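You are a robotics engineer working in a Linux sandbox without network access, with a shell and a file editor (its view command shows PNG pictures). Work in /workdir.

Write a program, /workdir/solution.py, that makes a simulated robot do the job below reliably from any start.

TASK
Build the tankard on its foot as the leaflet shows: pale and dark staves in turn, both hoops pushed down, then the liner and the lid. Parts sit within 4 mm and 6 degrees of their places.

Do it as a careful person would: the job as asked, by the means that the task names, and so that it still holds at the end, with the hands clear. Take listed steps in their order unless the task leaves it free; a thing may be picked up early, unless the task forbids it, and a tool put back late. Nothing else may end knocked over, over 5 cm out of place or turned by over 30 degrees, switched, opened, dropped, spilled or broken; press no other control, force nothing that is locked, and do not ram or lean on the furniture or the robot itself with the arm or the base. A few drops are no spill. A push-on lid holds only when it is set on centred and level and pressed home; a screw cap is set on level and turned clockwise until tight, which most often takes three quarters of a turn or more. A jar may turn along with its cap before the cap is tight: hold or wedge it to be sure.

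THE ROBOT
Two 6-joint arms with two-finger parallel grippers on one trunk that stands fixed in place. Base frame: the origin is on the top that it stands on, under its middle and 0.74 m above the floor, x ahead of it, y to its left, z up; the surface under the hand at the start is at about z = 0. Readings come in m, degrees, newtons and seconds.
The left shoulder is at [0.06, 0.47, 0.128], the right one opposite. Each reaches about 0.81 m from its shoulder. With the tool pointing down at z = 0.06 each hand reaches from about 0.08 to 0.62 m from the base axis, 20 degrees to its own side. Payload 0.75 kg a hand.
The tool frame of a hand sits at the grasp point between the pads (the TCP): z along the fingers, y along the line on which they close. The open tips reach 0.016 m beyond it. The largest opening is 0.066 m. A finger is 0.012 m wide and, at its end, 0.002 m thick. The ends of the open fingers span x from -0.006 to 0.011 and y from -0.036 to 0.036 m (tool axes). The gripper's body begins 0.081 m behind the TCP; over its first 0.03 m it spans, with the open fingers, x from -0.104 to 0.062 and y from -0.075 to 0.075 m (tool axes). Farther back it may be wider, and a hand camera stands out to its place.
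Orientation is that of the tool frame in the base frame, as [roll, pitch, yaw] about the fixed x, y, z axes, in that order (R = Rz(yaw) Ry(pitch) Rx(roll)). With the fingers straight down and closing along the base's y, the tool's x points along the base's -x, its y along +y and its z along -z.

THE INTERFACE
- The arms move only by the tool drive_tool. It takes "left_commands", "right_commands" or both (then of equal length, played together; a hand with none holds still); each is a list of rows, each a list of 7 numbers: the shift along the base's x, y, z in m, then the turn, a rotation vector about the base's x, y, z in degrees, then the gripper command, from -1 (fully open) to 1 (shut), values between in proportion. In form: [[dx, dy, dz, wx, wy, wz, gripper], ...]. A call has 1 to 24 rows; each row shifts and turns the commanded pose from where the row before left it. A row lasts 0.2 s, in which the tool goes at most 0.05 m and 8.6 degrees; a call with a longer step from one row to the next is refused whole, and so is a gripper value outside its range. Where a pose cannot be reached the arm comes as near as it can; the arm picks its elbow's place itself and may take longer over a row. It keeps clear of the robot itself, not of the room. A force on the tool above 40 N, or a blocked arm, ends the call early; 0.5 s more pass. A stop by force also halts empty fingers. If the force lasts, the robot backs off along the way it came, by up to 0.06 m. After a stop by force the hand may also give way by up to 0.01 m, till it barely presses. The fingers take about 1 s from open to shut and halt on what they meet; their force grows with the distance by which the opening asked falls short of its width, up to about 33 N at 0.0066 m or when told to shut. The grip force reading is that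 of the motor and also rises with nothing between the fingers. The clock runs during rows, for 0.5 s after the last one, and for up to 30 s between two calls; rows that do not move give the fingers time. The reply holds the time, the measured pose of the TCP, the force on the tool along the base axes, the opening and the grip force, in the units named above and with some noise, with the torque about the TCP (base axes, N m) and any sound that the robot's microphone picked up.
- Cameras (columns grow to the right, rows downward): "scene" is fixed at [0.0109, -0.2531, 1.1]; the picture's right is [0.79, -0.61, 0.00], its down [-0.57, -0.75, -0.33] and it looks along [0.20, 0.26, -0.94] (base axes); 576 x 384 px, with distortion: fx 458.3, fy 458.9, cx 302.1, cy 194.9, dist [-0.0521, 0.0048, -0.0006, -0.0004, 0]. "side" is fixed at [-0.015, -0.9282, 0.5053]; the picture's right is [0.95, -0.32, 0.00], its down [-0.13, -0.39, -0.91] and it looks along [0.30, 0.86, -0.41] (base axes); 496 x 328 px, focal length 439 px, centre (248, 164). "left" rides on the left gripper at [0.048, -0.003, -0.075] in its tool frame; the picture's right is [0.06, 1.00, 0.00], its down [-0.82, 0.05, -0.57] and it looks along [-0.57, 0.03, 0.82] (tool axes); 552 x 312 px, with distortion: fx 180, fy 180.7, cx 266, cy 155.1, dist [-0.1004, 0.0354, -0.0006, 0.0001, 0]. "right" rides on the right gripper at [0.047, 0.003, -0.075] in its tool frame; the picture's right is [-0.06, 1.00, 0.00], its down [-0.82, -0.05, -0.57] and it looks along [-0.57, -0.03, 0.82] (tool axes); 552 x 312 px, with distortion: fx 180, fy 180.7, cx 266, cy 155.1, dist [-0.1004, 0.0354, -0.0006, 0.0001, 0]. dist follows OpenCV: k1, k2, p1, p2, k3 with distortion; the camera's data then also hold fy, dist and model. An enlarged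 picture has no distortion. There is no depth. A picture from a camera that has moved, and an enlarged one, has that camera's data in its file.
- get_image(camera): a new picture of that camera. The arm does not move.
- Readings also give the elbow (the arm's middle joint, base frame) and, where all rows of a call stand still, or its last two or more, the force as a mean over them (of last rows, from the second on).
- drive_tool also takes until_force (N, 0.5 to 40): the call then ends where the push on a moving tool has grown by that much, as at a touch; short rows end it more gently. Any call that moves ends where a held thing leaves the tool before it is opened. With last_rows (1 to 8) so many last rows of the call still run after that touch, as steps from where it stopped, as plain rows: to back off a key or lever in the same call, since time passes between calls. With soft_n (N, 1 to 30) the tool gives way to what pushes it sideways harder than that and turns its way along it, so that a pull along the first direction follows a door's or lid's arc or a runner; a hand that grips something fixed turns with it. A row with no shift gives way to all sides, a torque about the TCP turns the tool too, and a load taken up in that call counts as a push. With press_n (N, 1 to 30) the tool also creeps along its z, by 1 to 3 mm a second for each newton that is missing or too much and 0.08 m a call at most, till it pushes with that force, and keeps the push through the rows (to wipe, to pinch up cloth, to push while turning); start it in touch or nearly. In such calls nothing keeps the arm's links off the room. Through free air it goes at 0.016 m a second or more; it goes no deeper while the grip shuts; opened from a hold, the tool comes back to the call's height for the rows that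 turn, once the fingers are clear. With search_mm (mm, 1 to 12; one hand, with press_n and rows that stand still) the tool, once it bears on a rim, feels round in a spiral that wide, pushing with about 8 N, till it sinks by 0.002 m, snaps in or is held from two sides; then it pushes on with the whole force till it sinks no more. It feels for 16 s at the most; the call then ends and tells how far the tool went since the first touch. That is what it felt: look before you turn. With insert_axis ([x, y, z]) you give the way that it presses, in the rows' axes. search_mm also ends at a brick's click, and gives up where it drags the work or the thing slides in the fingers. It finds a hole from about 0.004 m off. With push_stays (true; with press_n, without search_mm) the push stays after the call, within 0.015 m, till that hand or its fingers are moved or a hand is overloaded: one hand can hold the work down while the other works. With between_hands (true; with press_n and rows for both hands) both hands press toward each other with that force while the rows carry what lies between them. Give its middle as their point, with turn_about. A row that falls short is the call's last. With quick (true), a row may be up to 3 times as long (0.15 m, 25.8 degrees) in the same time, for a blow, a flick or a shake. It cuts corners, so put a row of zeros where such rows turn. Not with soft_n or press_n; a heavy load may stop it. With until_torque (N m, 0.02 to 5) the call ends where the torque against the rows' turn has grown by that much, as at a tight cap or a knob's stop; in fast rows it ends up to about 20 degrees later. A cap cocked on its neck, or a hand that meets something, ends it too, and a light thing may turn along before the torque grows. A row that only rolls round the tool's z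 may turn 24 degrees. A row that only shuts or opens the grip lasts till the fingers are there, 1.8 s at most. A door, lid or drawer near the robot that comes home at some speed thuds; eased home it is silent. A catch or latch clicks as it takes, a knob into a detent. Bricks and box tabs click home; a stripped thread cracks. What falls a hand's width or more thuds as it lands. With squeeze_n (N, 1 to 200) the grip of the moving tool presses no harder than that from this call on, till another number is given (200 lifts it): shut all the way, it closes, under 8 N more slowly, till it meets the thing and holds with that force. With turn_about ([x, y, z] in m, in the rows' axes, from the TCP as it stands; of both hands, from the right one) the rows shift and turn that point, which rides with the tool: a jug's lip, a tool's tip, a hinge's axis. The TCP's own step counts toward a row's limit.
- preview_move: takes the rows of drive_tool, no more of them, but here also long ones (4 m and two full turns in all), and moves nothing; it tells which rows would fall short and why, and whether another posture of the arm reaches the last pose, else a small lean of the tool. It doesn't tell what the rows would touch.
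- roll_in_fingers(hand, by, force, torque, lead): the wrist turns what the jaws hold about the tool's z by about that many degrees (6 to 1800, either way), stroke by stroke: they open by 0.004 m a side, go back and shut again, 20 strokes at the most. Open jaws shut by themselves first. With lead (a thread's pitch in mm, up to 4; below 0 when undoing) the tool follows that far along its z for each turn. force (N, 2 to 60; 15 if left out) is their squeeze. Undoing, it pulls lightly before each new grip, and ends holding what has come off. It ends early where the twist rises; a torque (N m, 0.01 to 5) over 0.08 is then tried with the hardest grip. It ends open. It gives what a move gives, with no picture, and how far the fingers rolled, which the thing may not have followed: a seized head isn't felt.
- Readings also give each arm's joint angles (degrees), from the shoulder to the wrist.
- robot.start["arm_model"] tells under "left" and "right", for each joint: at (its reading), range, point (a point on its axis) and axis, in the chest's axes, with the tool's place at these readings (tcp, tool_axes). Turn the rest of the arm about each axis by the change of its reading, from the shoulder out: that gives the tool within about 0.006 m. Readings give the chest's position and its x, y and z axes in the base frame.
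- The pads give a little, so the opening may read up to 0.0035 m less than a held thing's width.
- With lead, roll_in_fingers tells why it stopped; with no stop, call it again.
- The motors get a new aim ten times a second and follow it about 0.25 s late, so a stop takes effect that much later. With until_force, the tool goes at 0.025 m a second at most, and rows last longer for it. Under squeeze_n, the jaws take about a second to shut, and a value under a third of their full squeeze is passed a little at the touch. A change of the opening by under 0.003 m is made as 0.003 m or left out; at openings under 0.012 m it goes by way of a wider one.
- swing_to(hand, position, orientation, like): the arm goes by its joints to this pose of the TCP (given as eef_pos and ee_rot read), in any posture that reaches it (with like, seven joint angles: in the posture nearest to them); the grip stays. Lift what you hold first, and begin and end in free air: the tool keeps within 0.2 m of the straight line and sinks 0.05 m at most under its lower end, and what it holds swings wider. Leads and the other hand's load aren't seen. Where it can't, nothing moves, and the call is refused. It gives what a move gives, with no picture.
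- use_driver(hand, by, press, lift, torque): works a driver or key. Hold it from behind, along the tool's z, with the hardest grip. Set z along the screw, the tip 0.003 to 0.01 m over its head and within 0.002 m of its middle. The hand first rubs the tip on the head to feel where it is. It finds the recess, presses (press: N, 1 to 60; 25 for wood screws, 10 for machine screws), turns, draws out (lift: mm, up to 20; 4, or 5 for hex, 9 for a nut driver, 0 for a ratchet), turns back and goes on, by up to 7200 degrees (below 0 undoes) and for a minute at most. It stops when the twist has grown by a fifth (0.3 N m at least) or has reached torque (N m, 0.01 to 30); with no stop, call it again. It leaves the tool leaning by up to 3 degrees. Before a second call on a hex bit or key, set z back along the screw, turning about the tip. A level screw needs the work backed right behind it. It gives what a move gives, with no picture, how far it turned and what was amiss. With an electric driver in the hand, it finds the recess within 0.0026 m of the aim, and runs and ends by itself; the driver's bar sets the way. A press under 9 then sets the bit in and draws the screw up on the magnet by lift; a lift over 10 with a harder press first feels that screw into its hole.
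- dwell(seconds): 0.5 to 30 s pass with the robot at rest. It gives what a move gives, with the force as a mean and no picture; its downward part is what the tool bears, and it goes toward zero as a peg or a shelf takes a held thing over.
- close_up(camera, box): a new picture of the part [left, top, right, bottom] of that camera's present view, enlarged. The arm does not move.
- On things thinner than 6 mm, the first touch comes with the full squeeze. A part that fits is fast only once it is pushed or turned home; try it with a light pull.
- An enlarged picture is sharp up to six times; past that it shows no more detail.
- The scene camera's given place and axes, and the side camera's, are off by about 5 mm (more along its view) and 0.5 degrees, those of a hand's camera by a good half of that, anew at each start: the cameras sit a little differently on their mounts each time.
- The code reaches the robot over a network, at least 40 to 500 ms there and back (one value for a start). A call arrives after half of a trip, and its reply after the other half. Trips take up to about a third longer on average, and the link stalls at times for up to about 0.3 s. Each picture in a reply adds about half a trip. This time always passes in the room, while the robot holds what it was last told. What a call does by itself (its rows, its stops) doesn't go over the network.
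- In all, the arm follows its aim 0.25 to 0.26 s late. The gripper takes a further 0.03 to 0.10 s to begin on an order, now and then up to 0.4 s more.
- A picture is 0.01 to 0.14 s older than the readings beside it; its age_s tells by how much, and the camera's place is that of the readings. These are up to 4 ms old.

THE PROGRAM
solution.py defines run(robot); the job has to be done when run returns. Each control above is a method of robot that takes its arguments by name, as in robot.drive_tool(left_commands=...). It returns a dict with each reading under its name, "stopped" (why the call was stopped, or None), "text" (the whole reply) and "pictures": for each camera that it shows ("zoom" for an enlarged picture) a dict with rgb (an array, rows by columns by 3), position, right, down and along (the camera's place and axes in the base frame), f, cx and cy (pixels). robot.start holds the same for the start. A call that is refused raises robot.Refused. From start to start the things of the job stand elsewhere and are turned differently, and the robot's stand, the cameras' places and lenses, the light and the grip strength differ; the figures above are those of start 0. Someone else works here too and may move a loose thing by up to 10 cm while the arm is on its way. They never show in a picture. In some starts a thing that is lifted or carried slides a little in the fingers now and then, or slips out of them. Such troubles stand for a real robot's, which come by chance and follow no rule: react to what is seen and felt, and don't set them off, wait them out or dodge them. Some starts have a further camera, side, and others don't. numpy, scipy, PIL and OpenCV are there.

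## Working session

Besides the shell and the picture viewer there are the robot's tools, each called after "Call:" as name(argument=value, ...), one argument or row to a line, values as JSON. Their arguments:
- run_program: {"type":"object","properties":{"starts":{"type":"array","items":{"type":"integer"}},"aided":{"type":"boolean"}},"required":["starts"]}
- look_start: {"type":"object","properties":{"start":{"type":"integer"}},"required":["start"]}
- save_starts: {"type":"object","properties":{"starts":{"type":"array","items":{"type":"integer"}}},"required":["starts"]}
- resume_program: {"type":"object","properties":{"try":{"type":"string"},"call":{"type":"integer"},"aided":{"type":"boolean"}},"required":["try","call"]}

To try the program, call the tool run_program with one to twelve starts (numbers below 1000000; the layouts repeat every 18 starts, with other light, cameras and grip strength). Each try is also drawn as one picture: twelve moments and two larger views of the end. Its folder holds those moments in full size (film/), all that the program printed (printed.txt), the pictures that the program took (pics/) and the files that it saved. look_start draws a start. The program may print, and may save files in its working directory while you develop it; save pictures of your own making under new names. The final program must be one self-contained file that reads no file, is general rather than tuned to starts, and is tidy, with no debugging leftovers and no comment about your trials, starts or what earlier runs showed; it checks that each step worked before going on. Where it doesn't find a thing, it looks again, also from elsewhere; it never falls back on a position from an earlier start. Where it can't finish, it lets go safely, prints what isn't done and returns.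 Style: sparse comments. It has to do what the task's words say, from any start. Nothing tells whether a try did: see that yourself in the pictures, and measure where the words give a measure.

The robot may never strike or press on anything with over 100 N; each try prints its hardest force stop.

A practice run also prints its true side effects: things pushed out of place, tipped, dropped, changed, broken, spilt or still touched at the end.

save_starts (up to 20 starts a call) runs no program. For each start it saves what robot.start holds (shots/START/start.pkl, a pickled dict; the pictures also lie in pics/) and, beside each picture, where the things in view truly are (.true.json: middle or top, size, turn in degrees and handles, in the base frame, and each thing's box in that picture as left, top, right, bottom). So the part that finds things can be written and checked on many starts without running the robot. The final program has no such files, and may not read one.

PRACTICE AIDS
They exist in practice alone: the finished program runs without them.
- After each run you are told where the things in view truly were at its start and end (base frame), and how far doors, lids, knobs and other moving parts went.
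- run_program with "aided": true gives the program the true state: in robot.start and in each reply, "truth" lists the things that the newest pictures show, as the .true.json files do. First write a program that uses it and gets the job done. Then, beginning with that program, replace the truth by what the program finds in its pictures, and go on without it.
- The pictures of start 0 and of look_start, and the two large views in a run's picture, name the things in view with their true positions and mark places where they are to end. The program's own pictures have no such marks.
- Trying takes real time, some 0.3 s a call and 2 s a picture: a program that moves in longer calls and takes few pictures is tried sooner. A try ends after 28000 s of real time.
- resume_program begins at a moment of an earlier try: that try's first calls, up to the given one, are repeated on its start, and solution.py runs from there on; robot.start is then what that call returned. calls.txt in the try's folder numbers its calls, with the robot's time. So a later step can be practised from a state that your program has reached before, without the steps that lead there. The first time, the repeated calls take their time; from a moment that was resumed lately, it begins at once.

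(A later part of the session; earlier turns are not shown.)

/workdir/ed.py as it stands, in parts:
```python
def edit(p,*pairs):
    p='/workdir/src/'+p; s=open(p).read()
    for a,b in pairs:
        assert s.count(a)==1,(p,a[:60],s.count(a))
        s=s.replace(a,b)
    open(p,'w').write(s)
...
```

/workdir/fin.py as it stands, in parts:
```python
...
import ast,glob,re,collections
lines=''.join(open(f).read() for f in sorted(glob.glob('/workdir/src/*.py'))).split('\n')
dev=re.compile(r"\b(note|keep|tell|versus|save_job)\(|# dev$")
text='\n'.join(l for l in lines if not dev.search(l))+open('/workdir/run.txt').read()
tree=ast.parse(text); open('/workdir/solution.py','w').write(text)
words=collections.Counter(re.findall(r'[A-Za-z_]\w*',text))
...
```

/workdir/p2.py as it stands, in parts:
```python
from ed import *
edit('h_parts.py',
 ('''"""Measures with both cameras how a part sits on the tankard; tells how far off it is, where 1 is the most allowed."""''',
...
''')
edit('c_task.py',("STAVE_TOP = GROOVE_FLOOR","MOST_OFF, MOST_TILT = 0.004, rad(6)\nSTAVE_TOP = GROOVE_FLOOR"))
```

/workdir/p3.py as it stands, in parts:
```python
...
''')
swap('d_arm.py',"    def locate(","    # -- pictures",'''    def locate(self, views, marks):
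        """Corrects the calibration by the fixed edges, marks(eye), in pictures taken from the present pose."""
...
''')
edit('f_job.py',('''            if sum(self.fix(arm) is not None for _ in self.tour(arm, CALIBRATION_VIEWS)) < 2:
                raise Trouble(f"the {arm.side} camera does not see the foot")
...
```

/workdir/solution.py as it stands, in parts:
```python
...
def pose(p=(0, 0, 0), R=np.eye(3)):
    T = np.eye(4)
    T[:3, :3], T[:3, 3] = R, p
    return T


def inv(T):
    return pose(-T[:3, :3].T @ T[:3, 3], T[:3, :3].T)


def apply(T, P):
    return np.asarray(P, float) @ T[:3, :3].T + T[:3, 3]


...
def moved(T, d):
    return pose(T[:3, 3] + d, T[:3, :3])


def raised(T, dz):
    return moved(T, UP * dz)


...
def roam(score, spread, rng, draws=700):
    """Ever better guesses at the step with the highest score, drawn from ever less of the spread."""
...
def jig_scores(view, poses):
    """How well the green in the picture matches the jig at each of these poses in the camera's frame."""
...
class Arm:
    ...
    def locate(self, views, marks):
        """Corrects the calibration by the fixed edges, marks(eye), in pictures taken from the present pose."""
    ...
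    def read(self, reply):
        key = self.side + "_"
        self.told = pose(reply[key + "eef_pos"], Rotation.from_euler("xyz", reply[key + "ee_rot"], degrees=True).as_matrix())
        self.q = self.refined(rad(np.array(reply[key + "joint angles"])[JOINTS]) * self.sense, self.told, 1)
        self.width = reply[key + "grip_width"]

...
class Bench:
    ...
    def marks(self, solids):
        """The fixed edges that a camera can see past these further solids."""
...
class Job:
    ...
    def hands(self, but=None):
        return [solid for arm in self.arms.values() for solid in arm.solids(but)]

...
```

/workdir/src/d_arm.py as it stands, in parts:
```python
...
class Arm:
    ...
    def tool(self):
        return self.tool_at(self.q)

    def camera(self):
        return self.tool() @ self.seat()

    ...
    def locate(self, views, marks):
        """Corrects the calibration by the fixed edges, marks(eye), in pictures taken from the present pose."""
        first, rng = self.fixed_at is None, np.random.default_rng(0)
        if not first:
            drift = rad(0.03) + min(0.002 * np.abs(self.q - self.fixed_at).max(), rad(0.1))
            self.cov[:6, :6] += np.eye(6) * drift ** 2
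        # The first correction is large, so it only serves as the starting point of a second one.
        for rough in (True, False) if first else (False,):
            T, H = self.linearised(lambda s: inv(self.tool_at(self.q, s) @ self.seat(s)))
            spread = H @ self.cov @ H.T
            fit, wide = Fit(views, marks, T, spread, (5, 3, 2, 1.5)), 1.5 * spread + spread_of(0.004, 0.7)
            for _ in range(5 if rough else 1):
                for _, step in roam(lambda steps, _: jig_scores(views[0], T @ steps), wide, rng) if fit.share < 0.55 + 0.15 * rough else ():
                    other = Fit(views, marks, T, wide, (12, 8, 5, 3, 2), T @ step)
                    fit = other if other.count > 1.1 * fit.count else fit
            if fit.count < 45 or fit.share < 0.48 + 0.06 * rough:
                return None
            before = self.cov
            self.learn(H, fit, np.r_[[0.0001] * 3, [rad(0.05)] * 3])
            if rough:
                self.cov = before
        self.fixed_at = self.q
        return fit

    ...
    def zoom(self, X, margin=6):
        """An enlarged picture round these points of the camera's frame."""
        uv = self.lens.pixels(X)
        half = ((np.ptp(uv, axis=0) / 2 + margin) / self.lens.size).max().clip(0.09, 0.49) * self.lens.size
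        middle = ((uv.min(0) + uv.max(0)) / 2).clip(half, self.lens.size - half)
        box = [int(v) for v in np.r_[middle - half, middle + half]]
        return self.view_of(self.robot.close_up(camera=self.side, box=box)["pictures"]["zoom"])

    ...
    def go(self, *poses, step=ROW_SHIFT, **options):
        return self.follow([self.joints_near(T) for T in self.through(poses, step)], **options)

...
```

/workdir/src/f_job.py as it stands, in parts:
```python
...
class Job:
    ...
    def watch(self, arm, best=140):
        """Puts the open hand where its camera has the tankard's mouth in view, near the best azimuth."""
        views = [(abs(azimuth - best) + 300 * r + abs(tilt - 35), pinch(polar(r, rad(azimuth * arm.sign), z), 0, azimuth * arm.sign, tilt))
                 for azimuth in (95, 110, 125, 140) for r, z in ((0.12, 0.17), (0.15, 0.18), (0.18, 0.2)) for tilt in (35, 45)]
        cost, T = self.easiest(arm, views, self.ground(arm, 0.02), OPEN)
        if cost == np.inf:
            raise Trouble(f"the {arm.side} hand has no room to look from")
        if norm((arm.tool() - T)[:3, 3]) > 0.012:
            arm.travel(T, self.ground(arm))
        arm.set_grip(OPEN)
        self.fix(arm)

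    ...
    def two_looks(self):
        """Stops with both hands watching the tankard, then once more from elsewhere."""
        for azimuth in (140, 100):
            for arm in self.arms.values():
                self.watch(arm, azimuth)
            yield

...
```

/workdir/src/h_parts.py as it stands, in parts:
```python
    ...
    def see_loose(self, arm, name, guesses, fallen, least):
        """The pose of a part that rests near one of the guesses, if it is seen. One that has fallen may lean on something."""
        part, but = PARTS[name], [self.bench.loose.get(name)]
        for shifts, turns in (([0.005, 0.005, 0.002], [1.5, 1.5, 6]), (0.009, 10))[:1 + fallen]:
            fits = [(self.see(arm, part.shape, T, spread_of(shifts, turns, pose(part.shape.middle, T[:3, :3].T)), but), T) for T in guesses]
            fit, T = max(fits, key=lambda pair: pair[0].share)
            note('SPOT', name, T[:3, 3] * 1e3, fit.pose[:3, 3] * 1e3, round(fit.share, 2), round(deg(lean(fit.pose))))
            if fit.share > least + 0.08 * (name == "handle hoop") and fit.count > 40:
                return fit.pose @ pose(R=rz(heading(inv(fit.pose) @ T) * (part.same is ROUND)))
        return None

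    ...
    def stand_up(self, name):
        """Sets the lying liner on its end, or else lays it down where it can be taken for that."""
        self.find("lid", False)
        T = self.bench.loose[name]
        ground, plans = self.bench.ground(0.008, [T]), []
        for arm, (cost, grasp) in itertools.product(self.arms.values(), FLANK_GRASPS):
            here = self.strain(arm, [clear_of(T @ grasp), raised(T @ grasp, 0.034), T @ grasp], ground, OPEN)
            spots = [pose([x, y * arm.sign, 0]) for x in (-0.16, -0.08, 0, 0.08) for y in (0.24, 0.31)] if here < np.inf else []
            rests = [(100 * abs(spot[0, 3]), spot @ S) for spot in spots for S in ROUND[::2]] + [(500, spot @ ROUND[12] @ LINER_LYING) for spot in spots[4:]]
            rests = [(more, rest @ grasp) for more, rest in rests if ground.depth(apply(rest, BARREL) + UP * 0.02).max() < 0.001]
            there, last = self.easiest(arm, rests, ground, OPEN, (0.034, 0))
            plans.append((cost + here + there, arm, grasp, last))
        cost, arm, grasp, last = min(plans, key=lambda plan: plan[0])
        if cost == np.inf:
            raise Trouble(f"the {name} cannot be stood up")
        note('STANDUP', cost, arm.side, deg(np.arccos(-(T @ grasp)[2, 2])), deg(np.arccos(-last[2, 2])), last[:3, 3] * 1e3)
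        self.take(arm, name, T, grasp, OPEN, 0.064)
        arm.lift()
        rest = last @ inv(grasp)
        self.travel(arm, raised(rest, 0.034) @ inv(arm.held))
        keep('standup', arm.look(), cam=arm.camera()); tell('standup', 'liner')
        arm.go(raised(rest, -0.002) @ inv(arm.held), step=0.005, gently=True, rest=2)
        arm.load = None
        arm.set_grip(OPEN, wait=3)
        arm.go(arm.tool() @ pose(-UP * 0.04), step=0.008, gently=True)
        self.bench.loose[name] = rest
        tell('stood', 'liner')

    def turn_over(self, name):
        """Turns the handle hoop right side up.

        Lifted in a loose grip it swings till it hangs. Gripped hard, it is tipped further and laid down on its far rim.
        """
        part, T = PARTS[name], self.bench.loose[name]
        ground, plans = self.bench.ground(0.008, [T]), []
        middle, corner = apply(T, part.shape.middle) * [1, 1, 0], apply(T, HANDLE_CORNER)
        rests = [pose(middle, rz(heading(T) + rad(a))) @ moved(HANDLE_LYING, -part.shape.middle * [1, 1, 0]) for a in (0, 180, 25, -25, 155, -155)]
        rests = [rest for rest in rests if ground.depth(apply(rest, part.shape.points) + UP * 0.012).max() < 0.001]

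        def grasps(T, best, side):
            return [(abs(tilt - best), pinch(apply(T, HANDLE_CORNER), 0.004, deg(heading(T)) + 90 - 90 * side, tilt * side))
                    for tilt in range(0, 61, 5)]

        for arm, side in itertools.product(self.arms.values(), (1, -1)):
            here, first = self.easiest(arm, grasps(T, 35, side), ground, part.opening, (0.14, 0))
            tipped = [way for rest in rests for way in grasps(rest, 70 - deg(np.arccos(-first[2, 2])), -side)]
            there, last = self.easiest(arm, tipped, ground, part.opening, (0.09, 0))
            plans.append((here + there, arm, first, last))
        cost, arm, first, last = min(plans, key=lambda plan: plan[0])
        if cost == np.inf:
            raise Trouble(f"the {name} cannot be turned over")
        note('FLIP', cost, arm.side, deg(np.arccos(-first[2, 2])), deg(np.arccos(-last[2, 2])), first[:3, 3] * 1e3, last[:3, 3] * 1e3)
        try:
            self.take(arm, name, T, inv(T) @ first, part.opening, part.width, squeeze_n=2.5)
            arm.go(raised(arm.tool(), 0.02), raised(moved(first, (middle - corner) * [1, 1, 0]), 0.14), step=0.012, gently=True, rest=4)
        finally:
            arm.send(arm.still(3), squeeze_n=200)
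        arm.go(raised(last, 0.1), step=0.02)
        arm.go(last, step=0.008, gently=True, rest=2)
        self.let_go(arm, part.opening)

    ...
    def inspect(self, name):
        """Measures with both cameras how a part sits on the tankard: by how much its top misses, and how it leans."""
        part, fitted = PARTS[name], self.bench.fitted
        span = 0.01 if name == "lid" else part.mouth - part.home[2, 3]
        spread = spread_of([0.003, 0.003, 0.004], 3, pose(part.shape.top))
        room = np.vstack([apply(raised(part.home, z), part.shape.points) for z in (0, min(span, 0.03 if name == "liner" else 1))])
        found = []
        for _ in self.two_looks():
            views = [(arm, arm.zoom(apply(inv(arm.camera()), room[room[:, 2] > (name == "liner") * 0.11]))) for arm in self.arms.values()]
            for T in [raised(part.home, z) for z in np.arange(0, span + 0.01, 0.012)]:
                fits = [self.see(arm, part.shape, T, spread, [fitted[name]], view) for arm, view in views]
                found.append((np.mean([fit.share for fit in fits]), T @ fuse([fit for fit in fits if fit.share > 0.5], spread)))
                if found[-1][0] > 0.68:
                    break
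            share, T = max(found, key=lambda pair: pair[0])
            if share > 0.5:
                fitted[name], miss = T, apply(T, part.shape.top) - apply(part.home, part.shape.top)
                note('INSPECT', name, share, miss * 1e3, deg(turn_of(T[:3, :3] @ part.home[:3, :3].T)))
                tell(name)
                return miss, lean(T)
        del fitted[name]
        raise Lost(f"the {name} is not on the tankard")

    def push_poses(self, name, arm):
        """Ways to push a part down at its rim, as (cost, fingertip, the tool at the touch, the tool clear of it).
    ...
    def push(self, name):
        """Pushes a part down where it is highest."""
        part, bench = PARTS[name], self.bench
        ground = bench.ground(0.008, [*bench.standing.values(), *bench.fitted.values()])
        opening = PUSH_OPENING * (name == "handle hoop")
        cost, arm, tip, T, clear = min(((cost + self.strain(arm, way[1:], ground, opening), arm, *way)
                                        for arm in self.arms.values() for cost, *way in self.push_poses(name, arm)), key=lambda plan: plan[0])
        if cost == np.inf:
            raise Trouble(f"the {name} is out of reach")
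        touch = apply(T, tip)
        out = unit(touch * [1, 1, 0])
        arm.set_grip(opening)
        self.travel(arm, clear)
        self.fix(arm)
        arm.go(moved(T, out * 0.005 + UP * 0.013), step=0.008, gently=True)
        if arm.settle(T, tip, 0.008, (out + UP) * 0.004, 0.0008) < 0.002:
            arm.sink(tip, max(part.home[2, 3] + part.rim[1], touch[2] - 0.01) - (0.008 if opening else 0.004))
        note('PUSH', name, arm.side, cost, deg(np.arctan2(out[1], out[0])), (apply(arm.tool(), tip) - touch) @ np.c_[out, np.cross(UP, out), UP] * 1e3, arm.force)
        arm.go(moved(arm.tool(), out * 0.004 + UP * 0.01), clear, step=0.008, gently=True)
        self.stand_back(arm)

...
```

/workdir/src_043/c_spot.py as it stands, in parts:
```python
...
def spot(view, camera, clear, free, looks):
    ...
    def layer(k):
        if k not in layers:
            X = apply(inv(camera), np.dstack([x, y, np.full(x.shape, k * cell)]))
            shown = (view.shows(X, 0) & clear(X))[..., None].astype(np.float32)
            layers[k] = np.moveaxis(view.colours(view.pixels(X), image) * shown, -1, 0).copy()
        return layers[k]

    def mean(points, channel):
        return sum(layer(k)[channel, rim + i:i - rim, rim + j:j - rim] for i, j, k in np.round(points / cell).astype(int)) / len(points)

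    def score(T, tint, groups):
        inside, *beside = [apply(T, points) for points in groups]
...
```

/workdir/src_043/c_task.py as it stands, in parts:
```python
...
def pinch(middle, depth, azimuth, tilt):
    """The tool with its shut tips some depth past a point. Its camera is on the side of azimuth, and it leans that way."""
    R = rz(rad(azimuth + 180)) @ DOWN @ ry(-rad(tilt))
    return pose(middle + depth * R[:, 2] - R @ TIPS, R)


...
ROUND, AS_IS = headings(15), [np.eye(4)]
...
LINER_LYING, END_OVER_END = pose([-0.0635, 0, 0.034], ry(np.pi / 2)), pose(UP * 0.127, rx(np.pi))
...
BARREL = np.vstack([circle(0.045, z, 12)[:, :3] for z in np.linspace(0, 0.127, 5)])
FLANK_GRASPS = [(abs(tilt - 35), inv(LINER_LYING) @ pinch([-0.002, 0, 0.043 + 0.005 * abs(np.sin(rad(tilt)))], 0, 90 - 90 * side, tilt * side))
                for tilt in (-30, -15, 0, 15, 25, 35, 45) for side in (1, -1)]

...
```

```bash
cd /workdir && cp solution.py /tmp/before.py && cat ed.py && cat > /tmp/w.py <<'EOF'
import sys; sys.path.insert(0,'/workdir')
from ed import edit
edit('c_spot.py',
("""        return sum(layer(k)[channel, rim + i:i - rim, rim + j:j - rim] for i, j, k in np.round(points / cell).astype(int)) / len(points)
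""","""        return sum(layer(k)[channel, rim + i:i - rim, rim + j:j - rim]
                   for i, j, k in np.round(points / cell).astype(int)) / len(points)
"""))
edit('c_task.py',
("""FLANK_GRASPS = [(abs(tilt - 35), inv(LINER_LYING) @ pinch(""","""FLANK_GRASPS = [(abs(tilt - 35),
                 inv(LINER_LYING) @ pinch("""))
edit('d_arm.py',
("""                for _, step in roam(lambda steps, _: jig_scores(views[0], T @ steps), wide, rng) if fit.share < 0.55 + 0.15 * rough else ():
""","""                if fit.share >= 0.55 + 0.15 * rough:
                    break
                for _, step in roam(lambda steps, _: jig_scores(views[0], T @ steps), wide, rng):
"""))
edit('f_job.py',
("""        views = [(abs(azimuth - best) + 300 * r + abs(tilt - 35), pinch(""","""        views = [(abs(azimuth - best) + 300 * r + abs(tilt - 35),
                  pinch("""))
edit('h_parts.py',
("""pose(part.shape.middle, T[:3, :3].T)), but), T) for T in guesses]""","""pose(part.shape.middle, T[:3, :3].T)), but), T)
                    for T in guesses]"""),
("""for S in ROUND[::2]] + [(500, spot @ ROUND[12] @ LINER_LYING) for spot in spots[4:]]""","""for S in ROUND[::2]]
            rests += [(500, spot @ ROUND[12] @ LINER_LYING) for spot in spots[4:]]"""),
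(""" * [1, 1, 0]) for a in (0, 180, 25, -25, 155, -155)]""",""" * [1, 1, 0])
                 for a in (0, 180, 25, -25, 155, -155)]"""),
("""            arm.go(raised(arm.tool(), 0.02), raised(moved(first, (middle - corner) * [1, 1, 0]), 0.14), step=0.012, gently=True, rest=4)""",
"""            hanging = raised(moved(first, (middle - corner) * [1, 1, 0]), 0.14)
            arm.go(raised(arm.tool(), 0.02), hanging, step=0.012, gently=True, rest=4)"""),
("""        found = []
        for _ in self.two_looks():
            views = [(arm, arm.zoom(apply(inv(arm.camera()), room[room[:, 2] > (name == "liner") * 0.11]))) for""",
"""        room, found = room[room[:, 2] > (name == "liner") * 0.11], []
        for _ in self.two_looks():
            views = [(arm, arm.zoom(apply(inv(arm.camera()), room))) for"""),
("""self.push_poses(name, arm)), key=lambda plan: plan[0])""","""self.push_poses(name, arm)),
                                       key=lambda plan: plan[0])"""))
EOF
python3 /tmp/w.py; sed -n 96,106p src/f_job.py; python3 fin.py; diff /tmp/before.py solution.py; awk 'length>135 {print FNR": "length}' solution.py
```

```text
def edit(p,*pairs):
    p='/workdir/src/'+p; s=open(p).read()
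    for a,b in pairs:
        assert s.count(a)==1,(p,a[:60],s.count(a))
        s=s.replace(a,b)
    open(p,'w').write(s)
def swap(p,start,end,new):
    """replace from start up to (not including) end; end None = to the end"""
    p='/workdir/src/'+p; s=open(p).read(); i=s.index(start); j=s.index(end,i) if end else len(s)
    open(p,'w').write(s[:i]+new+s[j:])
        return [solid for arm in self.arms.values() for solid in arm.solids(but)]

    def fix(self, arm, views=()):
        view = arm.look()
        before = arm.tool()  # dev
        fit = arm.locate([view, *views], self.bench.marks(self.hands()))
        note('fix', arm.side, fit and (fit.count, round(fit.share, 2)), twist_of(inv(before) @ arm.tool()) * [1e3, 1e3, 1e3, 57, 57, 57])
        if not self.bench.racked: keep('fix', view, T=inv(arm.camera()), E=self.bench.marks(self.hands())(arm.camera()[:3, 3]), cam=arm.camera())  # dev
        return fit

    def find_bench(self):
used once: []
attrs never read: set()
unused in finger_edges {'eye'}
undefined: set()
1902 lines; longest 135 ; over 140: 0
639c639,640
<         return sum(layer(k)[channel, rim + i:i - rim, rim + j:j - rim] for i, j, k in np.round(points / cell).astype(int)) / len(points)
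---
>         return sum(layer(k)[channel, rim + i:i - rim, rim + j:j - rim]
>                    for i, j, k in np.round(points / cell).astype(int)) / len(points)
693c694,695
< FLANK_GRASPS = [(abs(tilt - 35), inv(LINER_LYING) @ pinch([-0.002, 0, 0.043 + 0.005 * abs(np.sin(rad(tilt)))], 0, 90 - 90 * side, tilt * side))
---
> FLANK_GRASPS = [(abs(tilt - 35),
>                  inv(LINER_LYING) @ pinch([-0.002, 0, 0.043 + 0.005 * abs(np.sin(rad(tilt)))], 0, 90 - 90 * side, tilt * side))
868c870,872
<                 for _, step in roam(lambda steps, _: jig_scores(views[0], T @ steps), wide, rng) if fit.share < 0.55 + 0.15 * rough else ():
---
>                 if fit.share >= 0.55 + 0.15 * rough:
>                     break
>                 for _, step in roam(lambda steps, _: jig_scores(views[0], T @ steps), wide, rng):
1273c1277,1278
<         views = [(abs(azimuth - best) + 300 * r + abs(tilt - 35), pinch(polar(r, rad(azimuth * arm.sign), z), 0, azimuth * arm.sign, tilt))
---
>         views = [(abs(azimuth - best) + 300 * r + abs(tilt - 35),
>                   pinch(polar(r, rad(azimuth * arm.sign), z), 0, azimuth * arm.sign, tilt))
1584c1589,1590
<             fits = [(self.see(arm, part.shape, T, spread_of(shifts, turns, pose(part.shape.middle, T[:3, :3].T)), but), T) for T in guesses]
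---
>             fits = [(self.see(arm, part.shape, T, spread_of(shifts, turns, pose(part.shape.middle, T[:3, :3].T)), but), T)
>                     for T in guesses]
1666c1672,1673
<             rests = [(100 * abs(spot[0, 3]), spot @ S) for spot in spots for S in ROUND[::2]] + [(500, spot @ ROUND[12] @ LINER_LYING) for spot in spots[4:]]
---
>             rests = [(100 * abs(spot[0, 3]), spot @ S) for spot in spots for S in ROUND[::2]]
>             rests += [(500, spot @ ROUND[12] @ LINER_LYING) for spot in spots[4:]]
1691c1698,1699
<         rests = [pose(middle, rz(heading(T) + rad(a))) @ moved(HANDLE_LYING, -part.shape.middle * [1, 1, 0]) for a in (0, 180, 25, -25, 155, -155)]
---
>         rests = [pose(middle, rz(heading(T) + rad(a))) @ moved(HANDLE_LYING, -part.shape.middle * [1, 1, 0])
>                  for a in (0, 180, 25, -25, 155, -155)]
1708c1716,1717
<             arm.go(raised(arm.tool(), 0.02), raised(moved(first, (middle - corner) * [1, 1, 0]), 0.14), step=0.012, gently=True, rest=4)
---
>             hanging = raised(moved(first, (middle - corner) * [1, 1, 0]), 0.14)
>             arm.go(raised(arm.tool(), 0.02), hanging, step=0.012, gently=True, rest=4)
1743c1752
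<         found = []
---
>         room, found = room[room[:, 2] > (name == "liner") * 0.11], []
1745c1754
<             views = [(arm, arm.zoom(apply(inv(arm.camera()), room[room[:, 2] > (name == "liner") * 0.11]))) for arm in self.arms.values()]
---
>             views = [(arm, arm.zoom(apply(inv(arm.camera()), room))) for arm in self.arms.values()]
1785c1794,1795
<                                         for arm in self.arms.values() for cost, *way in self.push_poses(name, arm)), key=lambda plan: plan[0])
---
>                                         for arm in self.arms.values() for cost, *way in self.push_poses(name, arm)),
>                                        key=lambda plan: plan[0])
```

```bash
cd /workdir && python3 - <<'EOF'
s=open('fin.py').read()
s=s.replace("tree=ast.parse(text)","""for a,b in (("        fit = arm.locate([view, *views], self.bench.marks(self.hands()))\\n        return fit\\n","        return arm.locate([view, *views], self.bench.marks(self.hands()))\\n"),
            ("            except Trouble as trouble:\\n                if arm.load or not taken:","            except Trouble:\\n                if arm.load or not taken:")):
    assert text.count(a)==1,a
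    text=text.replace(a,b)
tree=ast.parse(text)""")
open('fin.py','w').write(s)
EOF
python3 fin.py; grep -n " as trouble\| as lost\|truth\|open(" solution.py; cp solution.py final_044.py
```

```text
used once: []
attrs never read: set()
unused in finger_edges {'eye'}
undefined: set()
1901 lines; longest 135 ; over 140: 0
1739:        except Lost as lost:
1857:            except Trouble as trouble:
1897:    except Exception as trouble:
```

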